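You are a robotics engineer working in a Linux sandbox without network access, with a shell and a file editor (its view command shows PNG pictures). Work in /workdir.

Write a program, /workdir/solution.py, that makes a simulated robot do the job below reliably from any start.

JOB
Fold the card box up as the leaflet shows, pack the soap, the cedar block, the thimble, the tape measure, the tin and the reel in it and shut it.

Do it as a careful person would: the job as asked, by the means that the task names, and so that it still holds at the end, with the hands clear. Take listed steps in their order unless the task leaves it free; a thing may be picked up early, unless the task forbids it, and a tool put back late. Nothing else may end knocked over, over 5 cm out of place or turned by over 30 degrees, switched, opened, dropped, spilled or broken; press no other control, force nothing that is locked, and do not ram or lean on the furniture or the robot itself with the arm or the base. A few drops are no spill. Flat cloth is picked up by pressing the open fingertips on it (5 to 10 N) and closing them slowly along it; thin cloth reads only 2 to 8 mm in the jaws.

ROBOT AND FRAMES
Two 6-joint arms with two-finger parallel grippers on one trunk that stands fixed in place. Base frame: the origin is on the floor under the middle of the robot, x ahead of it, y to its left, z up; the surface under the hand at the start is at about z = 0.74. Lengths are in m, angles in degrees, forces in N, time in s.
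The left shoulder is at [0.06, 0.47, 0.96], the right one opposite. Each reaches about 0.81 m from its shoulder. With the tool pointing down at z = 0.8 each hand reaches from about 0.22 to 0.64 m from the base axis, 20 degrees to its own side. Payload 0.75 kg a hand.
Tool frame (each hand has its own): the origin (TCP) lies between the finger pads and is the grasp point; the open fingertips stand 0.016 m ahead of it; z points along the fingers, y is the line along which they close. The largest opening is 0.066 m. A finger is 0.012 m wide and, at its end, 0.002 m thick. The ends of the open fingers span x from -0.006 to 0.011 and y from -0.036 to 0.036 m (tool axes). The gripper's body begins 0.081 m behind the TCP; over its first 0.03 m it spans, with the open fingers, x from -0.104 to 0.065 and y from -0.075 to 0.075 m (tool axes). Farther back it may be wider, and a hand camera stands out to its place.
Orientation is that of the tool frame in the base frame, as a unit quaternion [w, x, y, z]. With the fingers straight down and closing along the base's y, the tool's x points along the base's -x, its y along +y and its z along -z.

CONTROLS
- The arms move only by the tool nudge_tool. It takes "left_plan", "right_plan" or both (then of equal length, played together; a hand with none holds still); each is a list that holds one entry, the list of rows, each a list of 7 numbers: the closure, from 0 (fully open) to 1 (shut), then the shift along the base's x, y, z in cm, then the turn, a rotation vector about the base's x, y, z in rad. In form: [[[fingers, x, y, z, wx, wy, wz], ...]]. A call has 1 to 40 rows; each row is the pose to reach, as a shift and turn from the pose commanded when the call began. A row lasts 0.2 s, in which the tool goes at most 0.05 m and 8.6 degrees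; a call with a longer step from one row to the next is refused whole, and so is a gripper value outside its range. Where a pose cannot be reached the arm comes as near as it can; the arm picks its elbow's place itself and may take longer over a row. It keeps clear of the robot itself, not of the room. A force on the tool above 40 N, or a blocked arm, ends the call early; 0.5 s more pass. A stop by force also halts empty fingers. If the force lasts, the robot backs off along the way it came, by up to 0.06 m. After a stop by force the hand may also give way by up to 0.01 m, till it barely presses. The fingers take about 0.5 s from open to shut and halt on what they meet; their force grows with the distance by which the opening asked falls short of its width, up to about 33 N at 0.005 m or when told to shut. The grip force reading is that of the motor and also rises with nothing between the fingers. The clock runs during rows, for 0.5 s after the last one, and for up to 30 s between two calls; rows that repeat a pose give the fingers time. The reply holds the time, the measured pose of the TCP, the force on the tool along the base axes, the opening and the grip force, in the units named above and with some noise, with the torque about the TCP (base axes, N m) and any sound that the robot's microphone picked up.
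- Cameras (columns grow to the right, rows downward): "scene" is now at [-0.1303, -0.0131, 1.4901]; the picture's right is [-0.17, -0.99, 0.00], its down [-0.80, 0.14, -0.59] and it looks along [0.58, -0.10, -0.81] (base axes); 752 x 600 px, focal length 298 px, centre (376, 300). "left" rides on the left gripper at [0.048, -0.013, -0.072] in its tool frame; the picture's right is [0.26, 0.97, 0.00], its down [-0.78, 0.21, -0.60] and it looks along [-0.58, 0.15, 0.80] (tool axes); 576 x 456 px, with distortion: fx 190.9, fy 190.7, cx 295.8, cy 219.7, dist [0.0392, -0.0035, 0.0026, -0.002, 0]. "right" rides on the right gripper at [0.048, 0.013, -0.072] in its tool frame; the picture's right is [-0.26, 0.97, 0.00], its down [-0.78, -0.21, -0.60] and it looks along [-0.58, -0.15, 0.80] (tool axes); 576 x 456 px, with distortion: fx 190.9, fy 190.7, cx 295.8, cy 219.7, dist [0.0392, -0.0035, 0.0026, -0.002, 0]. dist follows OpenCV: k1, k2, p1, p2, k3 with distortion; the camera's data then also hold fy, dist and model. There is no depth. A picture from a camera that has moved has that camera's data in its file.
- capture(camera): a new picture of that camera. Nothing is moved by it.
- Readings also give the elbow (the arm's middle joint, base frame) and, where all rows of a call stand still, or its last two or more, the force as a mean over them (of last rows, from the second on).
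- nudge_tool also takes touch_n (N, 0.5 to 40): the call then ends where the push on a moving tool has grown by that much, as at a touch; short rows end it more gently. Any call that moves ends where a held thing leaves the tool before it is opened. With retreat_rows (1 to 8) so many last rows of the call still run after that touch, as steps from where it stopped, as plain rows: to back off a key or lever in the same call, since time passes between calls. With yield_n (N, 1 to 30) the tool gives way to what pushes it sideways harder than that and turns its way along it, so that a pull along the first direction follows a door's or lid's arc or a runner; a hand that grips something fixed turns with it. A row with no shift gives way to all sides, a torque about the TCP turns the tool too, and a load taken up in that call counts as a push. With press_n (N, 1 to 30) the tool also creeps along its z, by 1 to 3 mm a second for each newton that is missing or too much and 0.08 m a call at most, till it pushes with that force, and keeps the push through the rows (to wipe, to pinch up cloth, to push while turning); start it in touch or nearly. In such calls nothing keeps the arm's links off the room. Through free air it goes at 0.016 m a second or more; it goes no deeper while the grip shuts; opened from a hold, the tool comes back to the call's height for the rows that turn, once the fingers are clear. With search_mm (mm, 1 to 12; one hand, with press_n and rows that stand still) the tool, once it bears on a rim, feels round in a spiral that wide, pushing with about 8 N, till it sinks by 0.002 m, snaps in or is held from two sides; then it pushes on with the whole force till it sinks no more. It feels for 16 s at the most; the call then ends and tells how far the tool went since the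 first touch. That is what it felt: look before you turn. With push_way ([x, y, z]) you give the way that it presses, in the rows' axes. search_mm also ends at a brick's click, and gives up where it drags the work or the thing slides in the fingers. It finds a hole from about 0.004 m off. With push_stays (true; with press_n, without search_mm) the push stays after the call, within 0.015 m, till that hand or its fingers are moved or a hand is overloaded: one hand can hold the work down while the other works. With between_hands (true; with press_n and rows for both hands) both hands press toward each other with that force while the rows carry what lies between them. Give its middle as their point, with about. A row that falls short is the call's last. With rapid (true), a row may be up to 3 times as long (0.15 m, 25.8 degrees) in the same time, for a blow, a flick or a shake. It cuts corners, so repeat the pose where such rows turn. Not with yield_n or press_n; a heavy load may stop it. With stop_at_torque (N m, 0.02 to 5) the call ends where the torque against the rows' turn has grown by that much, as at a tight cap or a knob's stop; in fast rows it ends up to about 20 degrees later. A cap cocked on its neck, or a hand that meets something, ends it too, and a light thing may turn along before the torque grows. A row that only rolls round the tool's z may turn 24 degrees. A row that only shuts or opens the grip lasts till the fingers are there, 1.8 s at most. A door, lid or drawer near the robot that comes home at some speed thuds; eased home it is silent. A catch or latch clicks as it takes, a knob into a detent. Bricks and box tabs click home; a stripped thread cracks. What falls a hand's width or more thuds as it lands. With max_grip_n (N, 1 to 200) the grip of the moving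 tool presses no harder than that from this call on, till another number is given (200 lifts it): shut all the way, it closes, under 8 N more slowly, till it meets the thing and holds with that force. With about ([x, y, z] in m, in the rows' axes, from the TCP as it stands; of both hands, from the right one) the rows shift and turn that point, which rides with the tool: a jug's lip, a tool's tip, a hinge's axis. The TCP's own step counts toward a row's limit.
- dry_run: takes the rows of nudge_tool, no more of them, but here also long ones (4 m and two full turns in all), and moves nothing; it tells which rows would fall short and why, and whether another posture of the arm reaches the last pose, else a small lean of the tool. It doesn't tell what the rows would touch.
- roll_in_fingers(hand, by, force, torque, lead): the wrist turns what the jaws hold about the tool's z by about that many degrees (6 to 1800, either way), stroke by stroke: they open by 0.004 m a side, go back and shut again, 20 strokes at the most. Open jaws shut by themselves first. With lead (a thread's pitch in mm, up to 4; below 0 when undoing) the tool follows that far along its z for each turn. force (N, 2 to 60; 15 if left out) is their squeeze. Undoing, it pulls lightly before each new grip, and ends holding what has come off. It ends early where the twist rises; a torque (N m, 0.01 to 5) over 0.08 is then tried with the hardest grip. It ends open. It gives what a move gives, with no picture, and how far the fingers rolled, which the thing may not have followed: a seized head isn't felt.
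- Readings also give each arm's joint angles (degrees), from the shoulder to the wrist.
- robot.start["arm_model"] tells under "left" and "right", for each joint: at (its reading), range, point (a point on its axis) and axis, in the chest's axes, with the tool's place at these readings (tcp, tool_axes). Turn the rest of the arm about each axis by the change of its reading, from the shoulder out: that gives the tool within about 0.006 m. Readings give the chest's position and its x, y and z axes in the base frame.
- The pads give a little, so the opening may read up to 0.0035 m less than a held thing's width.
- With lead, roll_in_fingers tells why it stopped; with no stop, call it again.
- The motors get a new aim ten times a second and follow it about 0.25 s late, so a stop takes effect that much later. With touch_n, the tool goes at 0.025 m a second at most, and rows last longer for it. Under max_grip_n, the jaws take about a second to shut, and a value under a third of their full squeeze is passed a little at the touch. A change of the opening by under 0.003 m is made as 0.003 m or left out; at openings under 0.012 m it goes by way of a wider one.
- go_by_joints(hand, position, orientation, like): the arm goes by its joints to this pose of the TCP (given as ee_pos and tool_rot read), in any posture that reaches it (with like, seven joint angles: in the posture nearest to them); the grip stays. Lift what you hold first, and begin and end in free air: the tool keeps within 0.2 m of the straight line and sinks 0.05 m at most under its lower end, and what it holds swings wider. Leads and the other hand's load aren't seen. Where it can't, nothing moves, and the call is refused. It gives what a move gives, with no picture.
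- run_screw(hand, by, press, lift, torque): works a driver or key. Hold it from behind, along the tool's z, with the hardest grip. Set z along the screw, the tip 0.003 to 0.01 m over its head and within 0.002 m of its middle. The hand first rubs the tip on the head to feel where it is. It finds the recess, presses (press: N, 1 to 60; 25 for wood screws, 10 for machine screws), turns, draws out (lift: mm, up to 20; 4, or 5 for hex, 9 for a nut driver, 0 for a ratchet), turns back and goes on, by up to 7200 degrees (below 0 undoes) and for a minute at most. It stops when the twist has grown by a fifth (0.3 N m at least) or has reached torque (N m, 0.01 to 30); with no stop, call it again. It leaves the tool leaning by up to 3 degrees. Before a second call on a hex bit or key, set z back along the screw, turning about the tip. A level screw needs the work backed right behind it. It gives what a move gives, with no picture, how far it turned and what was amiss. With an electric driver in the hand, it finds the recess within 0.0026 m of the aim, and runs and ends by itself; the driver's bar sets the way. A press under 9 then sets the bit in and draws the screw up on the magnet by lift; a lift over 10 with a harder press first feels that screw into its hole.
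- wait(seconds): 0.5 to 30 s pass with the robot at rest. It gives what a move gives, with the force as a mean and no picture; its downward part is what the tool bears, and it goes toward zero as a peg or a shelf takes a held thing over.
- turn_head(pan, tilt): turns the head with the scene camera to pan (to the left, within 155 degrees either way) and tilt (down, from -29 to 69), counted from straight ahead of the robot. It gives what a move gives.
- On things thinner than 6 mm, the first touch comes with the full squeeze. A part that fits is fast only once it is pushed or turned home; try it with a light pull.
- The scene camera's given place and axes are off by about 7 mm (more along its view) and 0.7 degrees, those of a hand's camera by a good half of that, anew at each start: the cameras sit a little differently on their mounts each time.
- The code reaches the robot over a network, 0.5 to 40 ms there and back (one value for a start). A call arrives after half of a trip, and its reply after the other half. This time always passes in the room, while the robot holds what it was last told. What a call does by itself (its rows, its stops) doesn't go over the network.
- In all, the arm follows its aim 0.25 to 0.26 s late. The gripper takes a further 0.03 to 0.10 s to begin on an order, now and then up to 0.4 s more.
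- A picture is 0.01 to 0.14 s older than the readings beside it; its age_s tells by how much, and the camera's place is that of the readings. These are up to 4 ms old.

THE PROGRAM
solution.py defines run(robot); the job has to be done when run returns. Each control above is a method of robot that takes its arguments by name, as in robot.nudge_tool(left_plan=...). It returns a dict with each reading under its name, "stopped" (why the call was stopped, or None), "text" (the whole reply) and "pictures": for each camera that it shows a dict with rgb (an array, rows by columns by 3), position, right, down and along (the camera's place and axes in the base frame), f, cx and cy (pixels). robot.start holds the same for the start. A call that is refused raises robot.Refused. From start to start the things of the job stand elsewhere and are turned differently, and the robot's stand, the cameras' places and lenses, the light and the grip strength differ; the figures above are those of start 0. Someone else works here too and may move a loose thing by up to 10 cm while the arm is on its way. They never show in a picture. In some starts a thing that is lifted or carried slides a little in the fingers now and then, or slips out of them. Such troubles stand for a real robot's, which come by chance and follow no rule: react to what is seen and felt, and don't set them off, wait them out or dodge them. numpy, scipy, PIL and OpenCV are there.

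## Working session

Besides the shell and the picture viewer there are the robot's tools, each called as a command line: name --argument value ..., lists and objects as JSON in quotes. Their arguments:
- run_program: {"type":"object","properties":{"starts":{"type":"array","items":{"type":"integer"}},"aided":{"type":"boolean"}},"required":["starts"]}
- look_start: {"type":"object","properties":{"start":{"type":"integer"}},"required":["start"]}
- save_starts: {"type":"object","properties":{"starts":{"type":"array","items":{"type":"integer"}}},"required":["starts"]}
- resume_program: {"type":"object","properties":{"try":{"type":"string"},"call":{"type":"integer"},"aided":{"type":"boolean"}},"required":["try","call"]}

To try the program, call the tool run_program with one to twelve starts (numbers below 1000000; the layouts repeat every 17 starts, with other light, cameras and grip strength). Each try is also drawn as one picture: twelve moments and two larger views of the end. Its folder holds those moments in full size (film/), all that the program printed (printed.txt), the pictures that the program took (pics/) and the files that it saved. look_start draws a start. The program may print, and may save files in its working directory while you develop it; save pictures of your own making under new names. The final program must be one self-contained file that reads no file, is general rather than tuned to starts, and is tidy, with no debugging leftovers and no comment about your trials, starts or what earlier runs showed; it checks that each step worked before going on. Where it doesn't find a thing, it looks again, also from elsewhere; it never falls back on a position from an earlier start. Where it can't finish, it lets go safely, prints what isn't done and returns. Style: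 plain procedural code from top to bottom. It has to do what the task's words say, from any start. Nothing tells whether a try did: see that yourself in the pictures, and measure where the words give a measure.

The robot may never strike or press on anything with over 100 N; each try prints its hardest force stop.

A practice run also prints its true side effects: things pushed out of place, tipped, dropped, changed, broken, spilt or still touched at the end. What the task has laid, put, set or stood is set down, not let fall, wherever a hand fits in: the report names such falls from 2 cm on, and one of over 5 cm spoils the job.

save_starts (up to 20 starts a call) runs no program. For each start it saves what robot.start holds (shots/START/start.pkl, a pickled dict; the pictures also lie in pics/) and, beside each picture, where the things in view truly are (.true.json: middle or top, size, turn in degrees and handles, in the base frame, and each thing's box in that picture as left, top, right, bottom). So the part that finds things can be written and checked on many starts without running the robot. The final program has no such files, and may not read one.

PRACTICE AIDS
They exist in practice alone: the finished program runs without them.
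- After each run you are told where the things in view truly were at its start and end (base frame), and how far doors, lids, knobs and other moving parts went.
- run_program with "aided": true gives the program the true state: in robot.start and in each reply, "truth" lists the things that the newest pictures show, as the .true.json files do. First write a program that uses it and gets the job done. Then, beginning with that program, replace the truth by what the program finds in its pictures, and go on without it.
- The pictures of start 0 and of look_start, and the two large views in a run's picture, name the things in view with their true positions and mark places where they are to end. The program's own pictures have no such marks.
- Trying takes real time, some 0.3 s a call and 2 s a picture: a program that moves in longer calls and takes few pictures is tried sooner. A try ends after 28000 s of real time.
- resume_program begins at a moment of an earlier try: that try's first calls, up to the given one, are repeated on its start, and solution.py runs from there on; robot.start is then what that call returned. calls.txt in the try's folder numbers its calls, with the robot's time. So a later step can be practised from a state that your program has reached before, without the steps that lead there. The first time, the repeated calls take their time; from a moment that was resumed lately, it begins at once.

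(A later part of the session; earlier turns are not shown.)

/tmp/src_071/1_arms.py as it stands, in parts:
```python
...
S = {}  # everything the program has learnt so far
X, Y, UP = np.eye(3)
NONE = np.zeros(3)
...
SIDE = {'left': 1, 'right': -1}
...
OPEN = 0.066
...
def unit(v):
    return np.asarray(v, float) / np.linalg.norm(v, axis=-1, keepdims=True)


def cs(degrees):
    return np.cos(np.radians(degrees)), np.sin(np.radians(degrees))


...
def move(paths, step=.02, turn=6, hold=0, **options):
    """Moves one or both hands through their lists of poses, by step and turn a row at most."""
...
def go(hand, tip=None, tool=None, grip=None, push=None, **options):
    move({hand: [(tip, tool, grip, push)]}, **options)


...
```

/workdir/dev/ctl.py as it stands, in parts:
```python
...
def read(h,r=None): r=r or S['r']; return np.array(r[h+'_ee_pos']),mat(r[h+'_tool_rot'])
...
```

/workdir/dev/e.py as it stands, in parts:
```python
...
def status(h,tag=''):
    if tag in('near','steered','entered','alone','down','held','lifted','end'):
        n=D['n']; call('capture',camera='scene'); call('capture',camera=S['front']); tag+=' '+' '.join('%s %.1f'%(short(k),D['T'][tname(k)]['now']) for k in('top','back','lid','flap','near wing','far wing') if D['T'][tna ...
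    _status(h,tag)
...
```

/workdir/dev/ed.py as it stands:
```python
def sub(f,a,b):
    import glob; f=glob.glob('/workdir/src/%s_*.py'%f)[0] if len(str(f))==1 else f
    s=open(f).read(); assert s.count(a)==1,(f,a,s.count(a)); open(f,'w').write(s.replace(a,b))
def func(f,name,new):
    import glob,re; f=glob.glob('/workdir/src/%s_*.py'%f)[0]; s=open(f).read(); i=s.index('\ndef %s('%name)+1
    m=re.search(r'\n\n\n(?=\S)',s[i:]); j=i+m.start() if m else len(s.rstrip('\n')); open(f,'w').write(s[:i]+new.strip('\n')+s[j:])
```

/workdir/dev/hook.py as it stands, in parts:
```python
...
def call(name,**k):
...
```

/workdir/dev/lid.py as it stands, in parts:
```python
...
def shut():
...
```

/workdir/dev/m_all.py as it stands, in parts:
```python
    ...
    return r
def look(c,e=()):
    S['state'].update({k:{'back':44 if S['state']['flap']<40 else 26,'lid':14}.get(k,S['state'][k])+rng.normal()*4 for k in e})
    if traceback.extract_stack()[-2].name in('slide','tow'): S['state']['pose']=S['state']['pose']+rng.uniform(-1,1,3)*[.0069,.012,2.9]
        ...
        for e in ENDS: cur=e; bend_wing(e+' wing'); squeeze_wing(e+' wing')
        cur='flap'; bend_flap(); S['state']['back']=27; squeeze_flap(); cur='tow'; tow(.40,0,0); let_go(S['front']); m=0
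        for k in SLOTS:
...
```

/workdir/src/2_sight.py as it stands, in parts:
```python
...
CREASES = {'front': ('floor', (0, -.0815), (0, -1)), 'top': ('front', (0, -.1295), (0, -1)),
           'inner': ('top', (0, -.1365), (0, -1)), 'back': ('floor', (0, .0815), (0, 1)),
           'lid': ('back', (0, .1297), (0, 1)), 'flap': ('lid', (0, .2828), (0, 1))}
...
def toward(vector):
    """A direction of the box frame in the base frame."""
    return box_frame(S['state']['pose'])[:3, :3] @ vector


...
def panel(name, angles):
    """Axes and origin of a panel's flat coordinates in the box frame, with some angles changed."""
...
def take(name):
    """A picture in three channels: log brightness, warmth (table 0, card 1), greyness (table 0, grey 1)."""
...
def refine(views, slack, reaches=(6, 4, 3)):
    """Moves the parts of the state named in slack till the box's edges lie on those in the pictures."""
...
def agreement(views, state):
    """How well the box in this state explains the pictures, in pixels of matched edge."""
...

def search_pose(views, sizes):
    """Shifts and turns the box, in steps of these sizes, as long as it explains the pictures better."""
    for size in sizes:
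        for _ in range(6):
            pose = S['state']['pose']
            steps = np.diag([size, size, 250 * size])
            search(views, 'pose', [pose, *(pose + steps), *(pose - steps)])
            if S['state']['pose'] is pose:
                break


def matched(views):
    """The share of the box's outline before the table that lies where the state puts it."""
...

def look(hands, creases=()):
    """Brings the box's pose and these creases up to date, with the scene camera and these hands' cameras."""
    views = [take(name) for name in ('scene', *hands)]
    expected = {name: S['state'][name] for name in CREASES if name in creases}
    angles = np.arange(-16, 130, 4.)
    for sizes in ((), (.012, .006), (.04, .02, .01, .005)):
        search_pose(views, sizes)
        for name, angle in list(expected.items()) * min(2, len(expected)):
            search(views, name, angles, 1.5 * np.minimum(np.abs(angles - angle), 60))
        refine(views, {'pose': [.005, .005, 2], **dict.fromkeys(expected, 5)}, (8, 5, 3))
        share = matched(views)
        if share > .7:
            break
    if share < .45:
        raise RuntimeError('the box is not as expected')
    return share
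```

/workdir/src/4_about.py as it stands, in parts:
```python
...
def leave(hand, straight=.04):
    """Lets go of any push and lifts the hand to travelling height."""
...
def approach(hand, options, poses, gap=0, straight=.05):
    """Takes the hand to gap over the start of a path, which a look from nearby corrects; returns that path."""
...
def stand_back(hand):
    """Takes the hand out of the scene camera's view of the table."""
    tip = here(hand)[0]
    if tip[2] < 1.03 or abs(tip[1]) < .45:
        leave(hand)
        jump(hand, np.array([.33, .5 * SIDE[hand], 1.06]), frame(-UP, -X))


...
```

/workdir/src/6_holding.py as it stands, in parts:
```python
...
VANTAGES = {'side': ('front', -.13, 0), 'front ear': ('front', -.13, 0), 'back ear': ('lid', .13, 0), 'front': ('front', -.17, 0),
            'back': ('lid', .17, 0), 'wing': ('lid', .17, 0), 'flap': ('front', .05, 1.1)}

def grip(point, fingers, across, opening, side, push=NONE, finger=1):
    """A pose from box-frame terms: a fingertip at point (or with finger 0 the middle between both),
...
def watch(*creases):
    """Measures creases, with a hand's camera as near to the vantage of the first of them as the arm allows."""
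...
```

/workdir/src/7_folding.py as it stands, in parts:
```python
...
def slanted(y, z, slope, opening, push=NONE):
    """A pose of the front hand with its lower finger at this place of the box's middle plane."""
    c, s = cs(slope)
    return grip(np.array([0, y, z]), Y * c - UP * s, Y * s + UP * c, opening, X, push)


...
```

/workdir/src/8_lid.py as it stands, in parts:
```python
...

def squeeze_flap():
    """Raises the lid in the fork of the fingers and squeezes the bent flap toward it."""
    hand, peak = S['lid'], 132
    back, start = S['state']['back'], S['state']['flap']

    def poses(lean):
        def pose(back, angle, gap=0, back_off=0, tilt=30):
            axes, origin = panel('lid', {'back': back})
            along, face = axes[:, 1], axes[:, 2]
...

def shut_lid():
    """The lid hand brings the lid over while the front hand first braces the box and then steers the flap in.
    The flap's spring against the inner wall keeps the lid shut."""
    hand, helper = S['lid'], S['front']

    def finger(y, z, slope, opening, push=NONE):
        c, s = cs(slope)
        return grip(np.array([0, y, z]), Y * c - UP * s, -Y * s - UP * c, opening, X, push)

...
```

```bash
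cd /workdir; cp src/8_lid.py dev/8_lid_old.py
python3 - <<'E'
exec(open('dev/ed.py').read())
func(8,'squeeze_flap','@@')
sub(8,'@@\n\n\n','')
func(8,'shut_lid','''
def lower_lid():
    """The lid hand brings the lid over, while the front hand braces the box on its front wall.
    It ends astride the lid's crease: one finger holds the lid down, the other backs the box."""
    hand, helper = S['lid'], S['front']
    back, lid = S['state']['back'], min(S['state']['lid'], 55)

    def braces(slope):
        return [slanted(y, z, slope, .01, -press * UP)
                for y, z, press in ((-.095, .05, 0), (-.083, .05, 0), (-.083, .0425, 0), (-.083, .0425, 16))]

    def poses(option):
        def pose(back, lid, push, gap=0):
            (axes, origin), turn = panel('lid', {'back': back, 'lid': lid}), back + lid
            c, s = cs(np.interp(turn, [37, 100, 130, 156], [option[0], 38, 55, 50]))
            point = axes @ [0, .1297 + np.interp(turn, [95, 138], [.135, .055]), -.001 - gap] + origin
            return grip(point, -Y * c - UP * s, Y * s - UP * c, np.interp(turn, [60, 100], [.03, OPEN]), option[1] * X, axes[:, 2] * push)

        start = pose(back, S['state']['lid'], 0, .015)
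        return ([(start[0] + toward(.08 * Y) * (back + lid < 100), *start[1:]), start]
                + [pose(a, lid + 8, 1) for a in np.linspace(back, 86, 7)]
                + [pose(a, b, 2) for a, b in np.linspace((86, lid + 10), (88, 68), 16)])

    move({helper: approach(helper, (45, 52, 38), braces, .006, .07)[1:]}, step=.004)
    path = approach(hand, [(slope, side) for side in (1, -1) for slope in (20, 28, 14)], poses, 0, .1)
    move({hand: path[:9]})
    move({hand: path[9:]}, step=.008)
    S['state'].update(back=89, lid=66)
    go(helper, push=NONE)


def shut_lid():
    """The front hand tucks the flap in with its lower finger and presses the lid home with the upper one.
    The flap's spring against the inner wall keeps the lid shut."""
    hand, backer = S['front'], S['lid']

    def on(name, place, lid, flap=90, gap=0):
        axes, origin = panel(name, {'back': 89, 'lid': lid, 'flap': flap})
        return axes @ [0, place, -gap] + origin

    def fork(low, high, push=NONE):
        return grip(low, np.cross(high - low, X), high - low, np.linalg.norm(high - low), X, push)

    def tuck(lid, flap, push, gap=0):
        low = on('flap', .309, lid, flap, gap + .001)
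        return fork(low, low + .046 * unit([0, .77, .64]), push * Y)

    lower_lid()
    move({hand: [slanted(-.09, .056, 45, .02), slanted(-.125, .075, 50, .046)]}, step=.008, hold=2)
    look(SIDE, ['lid', 'flap'])
    lid, flap = S['state']['lid'], S['state']['flap']
    move({hand: [tuck(lid, flap, 0, .025), tuck(lid, flap, 0), tuck(max(lid, 70), flap, .5)]}, step=.004)
    status(hand, 'near')
    path = [tuck(*terms) for terms in np.linspace((max(lid, 70), flap, 1.5), (74, 110, 3.5), 9)]
    path += [fork(np.array([0, -.065, .058]), on('lid', .255, lid), 3.5 * Y - press * UP) for lid, press in ((76, 0), (81, 3))]
    answer = [(None, None, None, -pose[3] * [1, 1, 0]) for pose in path]
    move({hand: path[:9], backer: answer[:9]}, step=.003)
    status(hand, 'steered')
    move({hand: path[9:], backer: answer[9:]}, step=.003, hold=2)
    status(hand, 'entered')
    move({hand: [fork(np.array([0, -.096, .057]), on('lid', .26, 82), -UP)], backer: [(None, None, None, NONE)]}, step=.004)
    status(hand, 'alone')
    move({hand: [fork(np.array([0, -.098, .03]), on('lid', .262, 92), -3 * UP)]}, step=.003)
    S['state'].update(back=89, lid=91, flap=88)
    call('wait', seconds=15)
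    status(hand, 'held')
    leave(backer, .08)
    stand_back(backer)
    status(hand, 'down')
    go(hand, S['aim'][hand][0] + toward([0, -.005, .025]), push=NONE, step=.003)
    status(hand, 'lifted')
    go(hand, S['aim'][hand][0] + toward([0, -.07, .04]))
    watch('lid', 'back', 'flap')
''')
sub(6,"'flap': ('front', .05, 1.1)}","'flap': ('front', .05, 1.1), 'lid': ('front', -.14, 1.3)}")
sub(6,"'back': ('lid', .17, 0), 'wing'","'back': ('lid', .17, 0), 'wing'")
func(2,'search','''
def search(views, changes, handicaps=0):
    """Makes that one of the changes to the state which explains the pictures best; returns its number."""
    best = np.argmax(np.array([agreement(views, {**S['state'], **change}) for change in changes]) - handicaps)
    S['state'].update(changes[best])
    return best
''')
func(2,'search_pose','''
def search_pose(views, sizes):
    """Shifts and turns the box, in steps of these sizes, as long as it explains the pictures better."""
    for size in sizes:
        steps = np.diag([size, size, 250 * size])
        for _ in range(6):
            if not search(views, [{'pose': S['state']['pose'] + step} for step in (NONE, *steps, *-steps)]):
                break
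''')
func(2,'look','''
def look(hands, creases=()):
    """Brings the box's pose and these creases up to date, with the scene camera and these hands' cameras."""
    views = [take(name) for name in ('scene', *hands)]
    expected = {name: S['state'][name] for name in CREASES if name in creases}
    rounds = [[{name: angle} for angle in range(-16, 130, 4)] for name in expected] * min(2, len(expected))
    if 'back' in expected and 'lid' in expected:
        rounds.insert(0, [{'back': back, 'lid': lid} for back in range(0, 90, 8) for lid in range(2, 100, 8)])
    for sizes in ((), (.012, .006), (.04, .02, .01, .005)):
        search_pose(views, sizes)
        for changes in rounds:
            search(views, changes, [sum(1.5 * min(abs(change[name] - expected[name]), 60) for name in change) for change in changes])
        refine(views, {'pose': [.005, .005, 2], **dict.fromkeys(expected, 5)}, (8, 5, 3))
        share = matched(views)
        if share > .7:
            break
    if share < .45:
        raise RuntimeError('the box is not as expected')
    return share
''')
E
grep -n "search(" src/*.py; sed -i "s/; S\['state'\]\['back'\]=27; squeeze_flap()//; s/def look(c,e=()):/def look(c,e=()):\n    if 'shut_lid' in [f.name for f in traceback.extract_stack()]: return/" dev/m_all.py; python3 dev/m_all.py 2 2>&1 | grep -vE "^[a-km-z]| ok "
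```

```text
src/1_arms.py:191:            done += int(re.search(r'row (\d+)', stop).group(1))
src/2_sight.py:306:def search(views, changes, handicaps=0):
src/2_sight.py:318:            if not search(views, [{'pose': S['state']['pose'] + step} for step in (NONE, *steps, *-steps)]):
src/2_sight.py:367:            search(views, changes, [sum(1.5 * min(abs(change[name] - expected[name]), 60) for name in change) for change in changes])
lower_lid shut {45: 17, (20, 1): 17}
```

```bash
cd /workdir && ls . src dev && wc -l src/*.py && cat dev/e.py && cat dev/jobs.py && cat dev/hook.py && cat dev/mk.sh
```

```text
.:
__pycache__
dev
pics
runs
shots
solution.py
src
start0

dev:
8_lid_old.py
cal1.py
cal2.py
ctl.py
dvv.py
e.py
e1.py
e2.py
e3.py
e4.py
e5.py
e6.py
e7.py
e8.py
e9.py
ed.py
fing.py
fing2.py
fold.py
hook.py
jobs.py
kin.py
kinlib.py
l.sh
l2.sh
lay.pkl
leaf.png
lib0.py
lid.py
log.txt
lookt.py
m1.py
m2.py
m_all.py
mean.npy
mk.sh
mock.py
model.py
off.py
pn.py
pv.py
pw.py
raw.py
rect.py
region.py
rs.py
sag.py
seat.py
sheet.py
sheet0.png
sheet1.png
sim.py
snap.py
st.py
top.py
tv.py
v.png
x.py

src:
1_arms.py
2_sight.py
3_table.py
4_about.py
5_things.py
6_holding.py
7_folding.py
8_lid.py
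9_main.py
  244 src/1_arms.py
  376 src/2_sight.py
  116 src/3_table.py
  126 src/4_about.py
  168 src/5_things.py
  168 src/6_holding.py
  205 src/7_folding.py
  230 src/8_lid.py
   54 src/9_main.py
 1687 total
_status=status
def status(h,tag=''):
    if tag in('near','steered','entered','alone','down','held','lifted','end'):
        n=D['n']; call('capture',camera='scene'); call('capture',camera=S['front']); tag+=' '+' '.join('%s %.1f'%(short(k),D['T'][tname(k)]['now']) for k in('top','back','lid','flap','near wing','far wing') if D['T'][tname(k)]['n']>n)+' box %.4f %.4f'%tuple(D['T']['card box']['centre'][:2])
    _status(h,tag)
def run(robot):
    begin(robot); restore(robot); S['state'].update(top=80,inner=99,**{'near wing':96})
    try:
        bend_flap(); squeeze_flap(); tow(.40,0,0); let_go(S['front']); overview(); mark('towed'); shut_lid()
        for i in range(2): call('wait',seconds=20); status(S['lid'],'end')
    except Exception: log(traceback.format_exc()[-300:])
def job():
    for e in ENDS: achieve(fold_side,e,angles={e+' side':69}); mark(e)
    for n in('near back ear','far back ear','near front ear','far front ear'): achieve(fold_ear,n,angles={n:70})
    mark('ears'); achieve(fold_front,angles={'front':35}); mark('front')
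    achieve(roll_wall,angles={'front':80,'inner':60}); mark('rolled'); job2()
def job2():
    achieve(raise_lid,angles={'back':30}); mark('lid')
    for e in ENDS: achieve(bend_wing,e+' wing',angles={e+' wing':70}); achieve(squeeze_wing,e+' wing',angles={e+' wing':92})
    mark('wings'); job3()
def job3():
    achieve(bend_flap,angles={'flap':45}); achieve(squeeze_flap,angles={'flap':82}); mark('flap'); job4()
def job4():
    tow(.40,0,0); let_go(S['front']); spot_things(overview()); mark('towed')
    for n in SLOTS: achieve(pack,n)
    overview(); mark('packed'); job5()
def job5():
    achieve(shut_lid,angles={'lid':84,'back':83}); overview()


# ================= DEV HOOK (not part of the final program)
import pickle, os, time, traceback, base64
D={'n':0,'T':{},'f':open('log.txt','w'),'marks':{}}
os.makedirs('dv',exist_ok=True); np.set_printoptions(precision=3,suppress=True,linewidth=200)
def log(*a): D['f'].write('%d %.0fs '%(D['n'],S['reply'].get('clock',0))+' '.join(str(x) for x in a)+'\n'); D['f'].flush()
_call=call
def call(name,**k):
    try: r=_call(name,**k)
    except RuntimeError as e: D['n']+=1; log('REFUSED',str(e)[:200]); raise
    D['n']+=1
    for t in r.get('truth') or []: D['T'][t['name']]=dict(t,n=D['n'])
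    for l in r['text'].split('\n'):
        if l.split(':')[0].split('_')[0] not in('clock','left','right','chest position','chest axes','head pan, tilt','taken','truth','stops so far','stops') and 'allow a turn' not in l and 'stops so far' not in l: log('   !',l[:130])
    if name=='capture':
        pickle.dump(dict(cam=k['camera'],n=D['n'],pic=r['pictures'][k['camera']],r={a:b for a,b in S['reply'].items() if a not in('pictures','text','truth')},truth=r.get('truth'),
          S={a:b for a,b in S.items() if a not in('robot','reply')}),open('dv/%04d.pkl'%D['n'],'wb'))
    return r
TN={'front':'front wall','top':'wall top','inner':'inner wall','back':'back wall','lid':'lid','flap':'lid flap'}
def tname(n):
    if n in TN: return 'card box '+TN[n]
    near='right' if S['front']=='left' else 'left'
    return 'card box '+n.replace('near',near).replace('far',OTHER[near]).replace('wing','lid wing')
def short(n): return n.replace(' front ear','FE').replace(' back ear','BE').replace('near','n').replace('far','f').replace(' side','S').replace(' wing','W')
def report(tag,since,names=None):
    st=S['state']; o=[]; b=D['T'].get('card box')
    for n in CREASES:
        t=D['T'].get(tname(n)); t=t['now'] if t and t['n']>since else None
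        if names is not None and n in names or (t is not None and abs(t-st[n])>5) or (names is None and st[n]): o.append('%s %.0f'%(short(n),st[n])+('?' if t is None else '(%.0f)'%t))
    e=''
    if b and b['n']>since:
        m=SIDE[S['front']]; tr=np.array([b['centre'][0],m*b['centre'][1],m*((b['yaw']+(0 if m>0 else 180))%360-180)]); e='err %.0f %.0f %.1f'%tuple((st['pose']-tr)*[1000,1000,1])+(' tilt %d'%b['tilt'] if b['tilt'] else '')
    log(tag,'%.3f %.3f %.1f'%tuple(st['pose']),e,'|',' '.join(o))
if 'look' in globals():
    _look=look
    def look(*a,**k):
        n=D['n']; r=-1
        try: r=_look(*a,**k); return r
        finally: report('look %s %.2f'%(''.join(c[0] for c in a[0]),r),n,list(a[1]) if len(a)>1 else [])
_locate=locate
def locate(name,view,near=None,**k):
    r=_locate(name,view,near,**k); t=D['T'].get(name)
    if r is None or view['name']!='scene' or (t and np.linalg.norm(r[:2]-t['centre'][:2])>.007):
        log('locate',name,view['name'],r,'' if r is None or not t else 'err %s %s'%(np.round(1000*(r[:2]-t['centre'][:2]),1),'' if THINGS[name][3] else round((r[2]-t['yaw']+90)%180-90)),'' if not t else t['centre'] if r is None else '', 'TILT' if t and t['tilt']>5 else '')
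    return r
_choose=choose
def choose(hand,options,poses,*a,**k):
    r=_choose(hand,options,poses,*a,**k); log('   chose',poses.__qualname__.split('.')[0],r[0]); return r
def status(h,tag=''):
    B=box_frame(S['state']['pose'])[:3,:3]; p=here(h)[0]
    log('  ',tag,h[0],'tip',np.round(1000*B.T@(p-at(0,0,0)),1),'err',np.round(1000*B.T@(p-S['aim'][h][0]),1),'F',np.round(B.T@S['reply'][h+'_force']),'w',width(h),'f',S['reply'][h+'_finger_force'])
def mark(name):
    D['marks'][name]=pickle.dumps(({k:v for k,v in S.items() if k not in('robot','reply')},D['n'])); pickle.dump(D['marks'],open('marks.pkl','wb')); log('MARK',name)
def restore(robot):
    s,D['n']=pickle.loads(base64.b64decode(STATE)); S.update(s); S.update(robot=robot,reply=robot.start)
def print(*a): log('PRINT',*a)
#!/bin/bash
# mk.sh [dev files] : sources + hook + given dev files -> solution.py
cd /workdir/dev; cat ../src/[1-9]_*.py hook.py "$@" > ../solution.py; python3 -m py_compile ../solution.py
```

```bash
cd /workdir && cat src/1_arms.py src/8_lid.py src/9_main.py
```

```text
"""Folds the card box as its leaflet shows, packs the six things and shuts the lid.

Box frame: origin in the middle of the floor, x toward the robot ("near"), y toward
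the lid, z up.  The "front" hand works at the front wall, the "lid" hand at the lid.
"""
import re

import cv2
import numpy as np
from scipy.ndimage import gaussian_filter1d
from scipy.spatial.transform import Rotation

S = {}  # everything the program has learnt so far
X, Y, UP = np.eye(3)
NONE = np.zeros(3)
TABLE = 0.74
SIDE = {'left': 1, 'right': -1}
OTHER = {'left': 'right', 'right': 'left'}
OPEN = 0.066
TIP = np.array([0.003, 0, 0.016])
BODY = np.array([[x, y, z] for x in (-.104, .065) for y in (-.075, .075) for z in (-.097, -.127)])
LIMITS = np.radians([[-175, 175], [-104, 70], [2, 178], [-175, 175], [-105, 126], [-175, 175]])
FRICTION = np.radians([.30, .62, .47, .19, .14, .26])
STIFFNESS = np.array([80, 290, 245, 28, 70, 15.])


# ---------------------------------------------------------------- geometry

def unit(v):
    return np.asarray(v, float) / np.linalg.norm(v, axis=-1, keepdims=True)


def cs(degrees):
    return np.cos(np.radians(degrees)), np.sin(np.radians(degrees))


def wrap(angle):
    return (angle + np.pi) % (2 * np.pi) - np.pi


def rot(vector):
    return cv2.Rodrigues(np.asarray(vector, float))[0]


def rotvec(matrix):
    return Rotation.from_matrix(matrix).as_rotvec()


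def frame(z, x):
    """Tool axes with the fingers along z and the camera's side toward x."""
    z = unit(z)
    x = unit(x - z * np.dot(x, z))
    return np.column_stack([x, np.cross(z, x), z])


def chain(hand, q):
    """TCP, tool axes, joint places and joint axes of an arm at the joint angles q."""
    s = SIDE[hand]
    waist = rot(-s * q[0] * UP)
    fore = waist @ rot((q[1] + q[2]) * Y)
    rolled = fore @ rot(-s * q[3] * UP)
    tool = rolled @ rot(q[4] * Y) @ rot(-s * q[5] * UP)
    shoulder = np.array([.06, .47 * s, .96])
    elbow = shoulder + waist @ rot(q[1] * Y) @ [.05955, 0, .3]
    wrist = elbow + .3 * fore[:, 2]
    places = np.array([shoulder, shoulder, elbow, wrist, wrist, wrist])
    axes = np.array([-s * UP, waist[:, 1], waist[:, 1], -s * fore[:, 2], rolled[:, 1], -s * tool[:, 2]])
    return wrist + .1998 * tool[:, 2], tool, places, axes


def inverse(hand, tip, tool, near):
    """Joint angles that put the fingertips at tip, with the wrist posture of near."""
    s = SIDE[hand]
    wrist = tip - tool @ TIP - .1998 * tool[:, 2] - [.06, .47 * s, .96]
    upper, lean, span = np.hypot(.05955, .3), np.arctan2(.05955, .3), np.linalg.norm(wrist)
    if not .1 < span < upper + .3:
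        return None
    q0 = -s * np.arctan2(wrist[1], wrist[0])
    q1 = np.arccos(wrist[2] / span) - np.arccos((upper**2 + span**2 - .09) / (2 * upper * span)) - lean
    q2 = np.arccos((span**2 - upper**2 - .09) / (.6 * upper)) + lean
    m = (rot(-s * q0 * UP) @ rot((q1 + q2) * Y)).T @ tool
    q = np.array([q0, q1, q2, -s * np.arctan2(m[1, 2], m[0, 2]), np.arccos(np.clip(m[2, 2], -1, 1)),
                  -s * np.arctan2(m[2, 1], -m[2, 0])])
    if abs(wrap(q[3] - near[3])) > np.pi / 2:
        q[3:] = wrap(q[3] + np.pi), -q[4], wrap(q[5] + np.pi)
    return q


# ---------------------------------------------------------------- arms
# A pose is (fingertip, tool axes, closure, push); None keeps a value.  The soft joints
# are commanded beyond the pose by their sag, their friction and the wanted push.

def call(name, **arguments):
    try:
        reply = getattr(S['robot'], name)(**arguments)
    except S['robot'].Refused as refusal:
        raise RuntimeError(f'{name} refused: {refusal}')
    if 'left_ee_pos' in reply:
        S['reply'] = reply
    S['clicks'] += sum(line.count('click') for line in reply['text'].split('\n') if line.startswith('heard'))
    return reply


def reading(hand):
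    w, x, y, z = S['reply'][hand + '_tool_rot']
    return np.array(S['reply'][hand + '_ee_pos']), Rotation.from_quat([x, y, z, w]).as_matrix()


def joints(hand):
    coarse = np.radians(np.delete(S['reply'][hand + '_joint angles'], 2))
    tcp, tool = reading(hand)
    fine = inverse(hand, tcp + tool @ TIP, tool, coarse)
    return coarse if fine is None or np.abs(fine - coarse).max() > .01 else fine


def here(hand):
    tcp, tool = chain(hand, joints(hand) + S['state'][hand])[:2]
    return tcp + tool @ TIP, tool


def width(hand):
    return S['reply'][hand + '_grip_width']


def closure(opening):
    return float(np.clip(1 - opening / OPEN, 0, 1))


def solve(hand, tip, tool, near):
    q = inverse(hand, tip, tool, near)
    if q is None:
        raise RuntimeError(f'the {hand} hand cannot reach {np.round(tip, 3)}')
    return q - S['state'][hand]


def command(hand, q, push):
    tcp, tool, places, axes = chain(hand, q)
    wrist_load = axes @ np.cross(UP, tool[:, 2])
    upper, fore = np.sin(q[1] + .196), np.sin(q[1] + q[2])
    sag = np.radians([0, .88 * upper + .62 * fore, .6 * fore, 0, 0, 0] + wrist_load * [0, .17, .1, .48, .28, 0])
    load = np.cross(axes, tcp + tool @ TIP - places) @ push / STIFFNESS
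    aim = q - sag + load + FRICTION * S['way'][hand] + S['trim'][hand]
    if np.any(aim < LIMITS[:, 0] + .02) or np.any(aim > LIMITS[:, 1] - .02):
        raise RuntimeError(f'a joint of the {hand} arm is at its end')
    return aim


def drive(hand, aim):
    tcp, tool = chain(hand, aim)[:2]
    x, y, z, w = Rotation.from_matrix(tool).as_quat().tolist()
    reply = call('go_by_joints', hand=hand, position=tcp.tolist(), orientation=[w, x, y, z],
                 like=np.degrees(np.insert(aim, 2, 0)).tolist())
    S['sent'][hand] = aim
    return reply


def jump(hand, tip, tool, near=np.zeros(6)):
    """Goes through free air by the joints."""
    q = solve(hand, tip, tool, near)
    S['way'][hand], S['trim'][hand] = np.zeros(6), np.zeros(6)
    reply = drive(hand, command(hand, q, NONE))
    if reply['stopped']:
        resume(hand)
        raise RuntimeError(reply['stopped'])
    S['q'][hand], S['aim'][hand] = q, (tip, tool, S['aim'][hand][2], NONE)


def resume(hand):
    """Takes the place where the hand has come to rest as its aim."""
    S['q'][hand], S['way'][hand], S['trim'][hand] = joints(hand), np.zeros(6), np.zeros(6)
    S['aim'][hand] = *here(hand), S['aim'][hand][2], NONE
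    S['sent'][hand] = joints(hand)
    drive(hand, command(hand, S['q'][hand], NONE))


def play(rows, loaded=False, **options):
    """Plays rows of (joint command, closure); with loaded, losing the held thing is an error."""
    done = 0
    while done < len(next(iter(rows.values()))):
        plans = {}
        for hand in rows:
            tcp, tool = chain(hand, S['sent'][hand])[:2]
            plan = []
            for aim, grip in rows[hand][done:done + 40]:
                place, axes = chain(hand, aim)[:2]
                plan.append([float(grip), *(100 * (place - tcp)).tolist(), *rotvec(axes @ tool.T).tolist()])
            plans[hand + '_plan'], S['sent'][hand] = [plan], aim
        reply = call('nudge_tool', **plans, **options)
        stop = reply['stopped'] or ''
        if 'left the tool' in stop and not loaded:
            done += int(re.search(r'row (\d+)', stop).group(1))
            for hand in rows:
                drive(hand, rows[hand][done - 1][0])
        elif stop or 'out of reach' in reply['text']:
            for hand in rows:
                resume(hand)
            raise RuntimeError(stop or 'a hand fell short of its way')
        else:
            done += 40


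def move(paths, step=.02, turn=6, hold=0, **options):
    """Moves one or both hands through their lists of poses, by step and turn a row at most."""
    rows = {hand: [] for hand in paths}
    aims, q = dict(S['aim']), dict(S['q'])
    for i in range(max(map(len, paths.values()))):
        goals, count = {}, 1
        for hand, path in paths.items():
            pose = (*path[min(i, len(path) - 1)], None, None, None)
            old = aims[hand]
            new = goals[hand] = tuple(a if b is None else b for a, b in zip(old, pose))
            count = max(count, np.linalg.norm(new[0] - old[0]) / step, np.linalg.norm(new[3] - old[3]) / 4,
                        np.degrees(np.linalg.norm(rotvec(new[1] @ old[1].T))) / turn)
        for hand, new in goals.items():
            old = aims[hand]
            twist = rotvec(new[1] @ old[1].T)
            for t in np.linspace(0, 1, int(count - 1e-6) + 2)[1:]:
                tip, grip, push = (old[k] + t * (new[k] - old[k]) for k in (0, 2, 3))
                last, q[hand] = q[hand], solve(hand, tip, rot(t * twist) @ old[1], q[hand])
                S['way'][hand] = np.clip(S['way'][hand] + (q[hand] - last) / .002, -1, 1)
                rows[hand].append((command(hand, q[hand], push), grip))
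            aims[hand] = new
    S['aim'], S['q'] = aims, q
    play({hand: path + path[-1:] * hold for hand, path in rows.items()}, **options)


def go(hand, tip=None, tool=None, grip=None, push=None, **options):
    move({hand: [(tip, tool, grip, push)]}, **options)


def settle(hand, within=.0015):
    """Works off what the joints' friction has left between the hand and its aim."""
    for _ in range(4):
        if np.linalg.norm(here(hand)[0] - S['aim'][hand][0]) < within:
            break
        error = S['q'][hand] - joints(hand)
        off = np.abs(error) > np.radians([.08, .08, .1, .3, .25, .6])
        back = off & (error * S['way'][hand] < np.abs(error) / 2)
        S['way'][hand] = np.where(back, np.sign(error), S['way'][hand])
        S['trim'][hand] = np.clip(S['trim'][hand] + error * (off & ~back), -FRICTION, FRICTION)
        play({hand: [(command(hand, S['q'][hand], S['aim'][hand][3]), S['aim'][hand][2])]})
    S['trim'][hand] = S['trim'][hand] / 2


# ---------------------------------------------------------------- folding: lid, wings and flap

def raise_lid():
    """The front hand tips the card up, so that the lid hand can get under the flap and raise back wall and lid."""
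    hand, holder = S['lid'], S['front']

    def pose(back, lid, reach, slope):
        (axes, origin), (c, s) = panel('lid', {'back': back, 'lid': lid}), cs(slope)
        return grip(axes @ [0, reach, 0] + origin + .002 * UP, -Y * c - UP * s, UP * c - Y * s, .06, X)

    def poses(slope):
        return ([pose(start, 0, .36, slope), pose(start, 0, .303, slope)]
                + [pose(a, 0, np.interp(a, [0, 30], [.303, .28]), slope) for a in np.linspace(start + 3, 90, 30)]
                + [pose(90, a, .28, slope) for a in (8, 16, 24, 32, 14)]
                + [pose(a, 12, .28, slope) for a in np.linspace(85, 40, 8)] + [pose(38, 10, .36, slope)])

    start = max(0, S['state']['back'] - 6)
    tow(.41, .085, 0)
    path = approach(hand, (45, 40, 50), poses, .002)
    move({holder: [wall_pose(90, UP, .04 * (start < 5))]}, step=.004)
    move({hand: path[1:2]}, step=.008)
    press_wall(90, 12)
    move({hand: path[2:-10]})
    call('wait', seconds=10)
    move({hand: path[-10:]})
    S['state'].update(back=44, lid=14)
    watch('back', 'lid')


def bend_wing(name):
    """Takes a wing by its faces and turns it in."""
    hand, s, start, peak = S['lid'], np.sign(CREASES[name][1][0]), S['state'][name], 150

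    def poses(option):
        lean, more = option

        def pose(angle, opening=0, back_off=0, more=more):
            axes, origin = panel(name, {name: angle, 'back': S['state']['back'] + more * min(1, (angle - start) / 40)})
            c, t = cs(np.interp(angle, [0, 110], [lean, 32]))
            fingers = -axes[:, 1] * c - s * axes[:, 0] * t
            point = axes @ [s * .1207, .248, CARD / 2] + origin - back_off * fingers
            return grip(point, fingers, axes[:, 2], opening, -s * axes[:, 0], NONE, 0)

        return ([pose(start, .04, .05), pose(start, .04), pose(start)] + [pose(a) for a in np.linspace(start, peak, 21)]
                + [pose(a) for a in np.linspace(peak, .62 * peak, 6)] + [pose(.62 * peak, .04, d, 0) for d in (0, .06)])

    path = present([(lean, more) for more in (15, 5) for lean in (10, 20, 0)], poses, .03)
    take_panel(path[1], path[2])
    move({hand: path[3:24]})
    call('wait', seconds=12)
    move({hand: path[24:30]})
    move({hand: path[30:31]}, hold=2)
    move({hand: path[31:]})
    S['state'][name] = 86
    watch(name, 'back', 'lid', 'flap')


def take_panel(around, shut):
    hand = S['lid']
    move({hand: [around]})
    settle(hand)
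    move({hand: [shut]}, hold=3, max_grip_n=200)
    status(hand, 'panel taken')
    if not .0008 < width(hand) < .006:
        raise RuntimeError('the panel is not in the fingers')


def squeeze_wing(name):
    """Squeezes a bent wing flat on the lid, so that it stays leaning inward."""
    hand, s, start, peak = S['lid'], np.sign(CREASES[name][1][0]), S['state'][name], 172

    def poses(lean):
        axes, origin = panel('lid', {})

        def pose(angle, gap=0, back_off=0):
            c, t = cs((180 - angle) / 2)
            middle = -s * X * c + axes[:, 2] * t
            fingers = -axes[:, 1] * cs(lean)[0] + middle * cs(lean)[1]
            point = axes @ [s * .0917, .24, CARD / 2] + origin + .022 * c * middle - back_off * fingers
            return grip(point, fingers, s * X * t + axes[:, 2] * c, .054 * t + .003 * c + gap, -middle, 2.5 * middle * (gap == 0), 0)

        return ([pose(start, .024, .07), pose(start, .024), pose(start)] + [pose(a) for a in np.linspace(start, peak, 15)]
                + [pose(a) for a in np.linspace(peak, 100, 5)] + [pose(100, .028), pose(100, .028, .07)])

    path = present((28, 25, 31, 35, 22), poses, .03)
    move({hand: path[1:2]})
    settle(hand)
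    move({hand: path[2:18]}, max_grip_n=200)
    call('wait', seconds=12)
    status(hand, 'squeezed')
    move({hand: path[18:]})
    S['state'][name] = 97
    watch(name, 'back', 'lid')


def bend_flap():
    """Takes the flap by its faces and turns it in."""
    hand, peak = S['lid'], 108
    back, lid, start = (S['state'][name] for name in ('back', 'lid', 'flap'))

    def poses(option):
        lean, low = option

        def pose(angle, opening=0, back_off=0, less=max(0, back + lid - low)):
            lowered = less * np.clip((angle - start - 20) / 80, 0, 1)
            axes, origin = panel('flap', {'flap': angle, 'back': back - .6 * lowered, 'lid': lid - .4 * lowered})
            c, s = cs(lean)
            fingers = -axes[:, 1] * c - X * s
            point = axes @ [.02, .2968, CARD / 2] + origin - back_off * fingers
            return grip(point, fingers, axes[:, 2], opening, X * c - axes[:, 1] * s, NONE, 0)

        return ([pose(start, .04, .04), pose(start, .04), pose(start)] + [pose(a) for a in np.linspace(start, peak, 15)]
                + [pose(a) for a in np.linspace(peak, .6 * peak, 6)] + [pose(.6 * peak, .05, d, 0) for d in (0, .05)])

    path = present([(lean, low) for low in (20, 10) for lean in (10, 20, 30, 0)], poses, .03)
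    take_panel(path[1], path[2])
    move({hand: path[3:18]})
    call('wait', seconds=12)
    move({hand: path[18:24]})
    move({hand: path[24:25]}, hold=2)
    move({hand: path[25:]})
    S['state'].update(flap=60, back=min(back, 26))
    stand_back(hand)
    watch('flap', 'back', 'lid')


# ---------------------------------------------------------------- packing and shutting

# each thing's place along the box's x, and the side of the robot on which its row lies
SLOTS = {'soap': (-.051, 'left'), 'reel': (.009, 'left'), 'tin': (.059, 'left'),
         'cedar block': (-.051, 'right'), 'tape measure': (.013, 'right'), 'thimble': (.065, 'right')}


def pack(name):
    """Lays a thing in its place in the box, clear of where wings and flap will come."""
    x, row = SLOTS[name]
    slot = x, -.023 if row == S['front'] else .034, CARD

    def fits(tool):
        lean = -tool[:, 2] @ toward(X)
        return abs(lean) < .36 and abs(x + .047 * lean) < .074

    if name not in S['spots']:
        seek(name)
    hand, planned = nearest_hand(name), at(*slot)
    line = np.degrees(np.arctan2(*toward(X)[1::-1]))
    stand_back(OTHER[hand])
    tip = pick(name, hand, lambda: plan_carry(name, hand, [planned], line, fits))
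    if tip is None:
        return set_aside(name)
    look([hand])
    put(name, hand, tip + at(*slot) - planned)
    S['packed'].append(name)
    return True


def lower_lid():
    """The lid hand brings the lid over, while the front hand braces the box on its front wall.
    It ends astride the lid's crease: one finger holds the lid down, the other backs the box."""
    hand, helper = S['lid'], S['front']
    back, lid = S['state']['back'], min(S['state']['lid'], 55)

    def braces(slope):
        return [slanted(y, z, slope, .01, -press * UP)
                for y, z, press in ((-.095, .05, 0), (-.083, .05, 0), (-.083, .0425, 0), (-.083, .0425, 16))]

    def poses(option):
        def pose(back, lid, push, gap=0):
            (axes, origin), turn = panel('lid', {'back': back, 'lid': lid}), back + lid
            c, s = cs(np.interp(turn, [37, 100, 130, 156], [option[0], 38, 55, 50]))
            point = axes @ [0, .1297 + np.interp(turn, [95, 138], [.135, .055]), -.001 - gap] + origin
            return grip(point, -Y * c - UP * s, Y * s - UP * c, np.interp(turn, [60, 100], [.03, OPEN]), option[1] * X, axes[:, 2] * push)

        start = pose(back, S['state']['lid'], 0, .015)
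        return ([(start[0] + toward(.08 * Y) * (back + lid < 100), *start[1:]), start]
                + [pose(a, lid + 8, 1) for a in np.linspace(back, 86, 7)]
                + [pose(a, b, 2) for a, b in np.linspace((86, lid + 10), (88, 68), 16)])

    move({helper: approach(helper, (45, 52, 38), braces, .006, .07)[1:]}, step=.004)
    path = approach(hand, [(slope, side) for side in (1, -1) for slope in (20, 28, 14)], poses, 0, .1)
    move({hand: path[:9]})
    move({hand: path[9:]}, step=.008)
    S['state'].update(back=89, lid=66)
    go(helper, push=NONE)


def shut_lid():
    """The front hand tucks the flap in with its lower finger and presses the lid home with the upper one.
    The flap's spring against the inner wall keeps the lid shut."""
    hand, backer = S['front'], S['lid']

    def on(name, place, lid, flap=90, gap=0):
        axes, origin = panel(name, {'back': 89, 'lid': lid, 'flap': flap})
        return axes @ [0, place, -gap] + origin

    def fork(low, high, push=NONE):
        return grip(low, np.cross(high - low, X), high - low, np.linalg.norm(high - low), X, push)

    def tuck(lid, flap, push, gap=0):
        low = on('flap', .309, lid, flap, gap + .001)
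        return fork(low, low + .046 * unit([0, .77, .64]), push * Y)

    lower_lid()
    move({hand: [slanted(-.09, .056, 45, .02), slanted(-.125, .075, 50, .046)]}, step=.008, hold=2)
    look(SIDE, ['lid', 'flap'])
    lid, flap = S['state']['lid'], S['state']['flap']
    move({hand: [tuck(lid, flap, 0, .025), tuck(lid, flap, 0), tuck(max(lid, 70), flap, .5)]}, step=.004)
    status(hand, 'near')
    path = [tuck(*terms) for terms in np.linspace((max(lid, 70), flap, 1.5), (74, 110, 3.5), 9)]
    path += [fork(np.array([0, -.065, .058]), on('lid', .255, lid), 3.5 * Y - press * UP) for lid, press in ((76, 0), (81, 3))]
    answer = [(None, None, None, -pose[3] * [1, 1, 0]) for pose in path]
    move({hand: path[:9], backer: answer[:9]}, step=.003)
    status(hand, 'steered')
    move({hand: path[9:], backer: answer[9:]}, step=.003, hold=2)
    status(hand, 'entered')
    move({hand: [fork(np.array([0, -.096, .057]), on('lid', .26, 82), -UP)], backer: [(None, None, None, NONE)]}, step=.004)
    status(hand, 'alone')
    move({hand: [fork(np.array([0, -.098, .03]), on('lid', .262, 92), -3 * UP)]}, step=.003)
    S['state'].update(back=89, lid=91, flap=88)
    call('wait', seconds=15)
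    status(hand, 'held')
    leave(backer, .08)
    stand_back(backer)
    status(hand, 'down')
    go(hand, S['aim'][hand][0] + toward([0, -.005, .025]), push=NONE, step=.003)
    status(hand, 'lifted')
    go(hand, S['aim'][hand][0] + toward([0, -.07, .04]))
    watch('lid', 'back', 'flap')


# ---------------------------------------------------------------- the job

def begin(robot):
    S.clear()
    S.update(robot=robot, reply=robot.start, clicks=0, tint={}, mounts={}, sent={}, q={}, way={}, trim={}, spots={}, packed=[],
             holding=None, pins={}, clamp=None, aim={hand: (None, None, 0., NONE) for hand in SIDE},
             state={**{name: 0. for name in CREASES},
                    **{key: np.zeros(6) for key in ('left', 'right', 'left mount', 'right mount', 'scene mount')}})


def withdraw(hand):
    """Sets down what the hand holds, opens it and draws it back the way its fingers point."""
    tip, tool = here(hand)
    if tip[2] > TABLE + clear_height() - .02 and S['holding'] != hand:
        return
    try:
        if S['holding'] == hand and width(hand) > .008:
            go(hand, tip * [1, 1, 0] + (TABLE + .006) * UP, tool, step=.005, touch_n=6)
    except RuntimeError:
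        pass
    for retreat in (.05 * tool[:, 2], -.04 * UP, NONE):
        try:
            tip = here(hand)[0]
            go(hand, tip, tool, closure(width(hand) + .016), NONE, hold=2)
            go(hand, tip - retreat, step=.01)
            return leave(hand)
        except RuntimeError:
            resume(hand)


def recover(creases):
    """Takes both hands off the work and looks at it afresh."""
    holders = [*S['pins'], *(S['clamp'] or [])]
    for hand in sorted(SIDE, key=lambda hand: hand in holders):
        withdraw(hand)
    S.update(holding=None, pins={}, clamp=None)
    if 'pose' in S['state']:
        for hand in SIDE:
            stand_back(hand)
        watch(*creases)


def achieve(step, *arguments, angles={}):
    """Repeats a step till it tells of success or the creases have at least these angles."""
    for left in range(5, -1, -1):
        if angles and all(S['state'][name] >= angle for name, angle in angles.items()):
            return
        try:
            if left and step(*arguments):
                return
        except RuntimeError as trouble:
            print(f'{step.__name__}: {trouble}')
            recover(angles)
    raise RuntimeError(' '.join([step.__name__, *arguments]) + ' did not succeed')
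```

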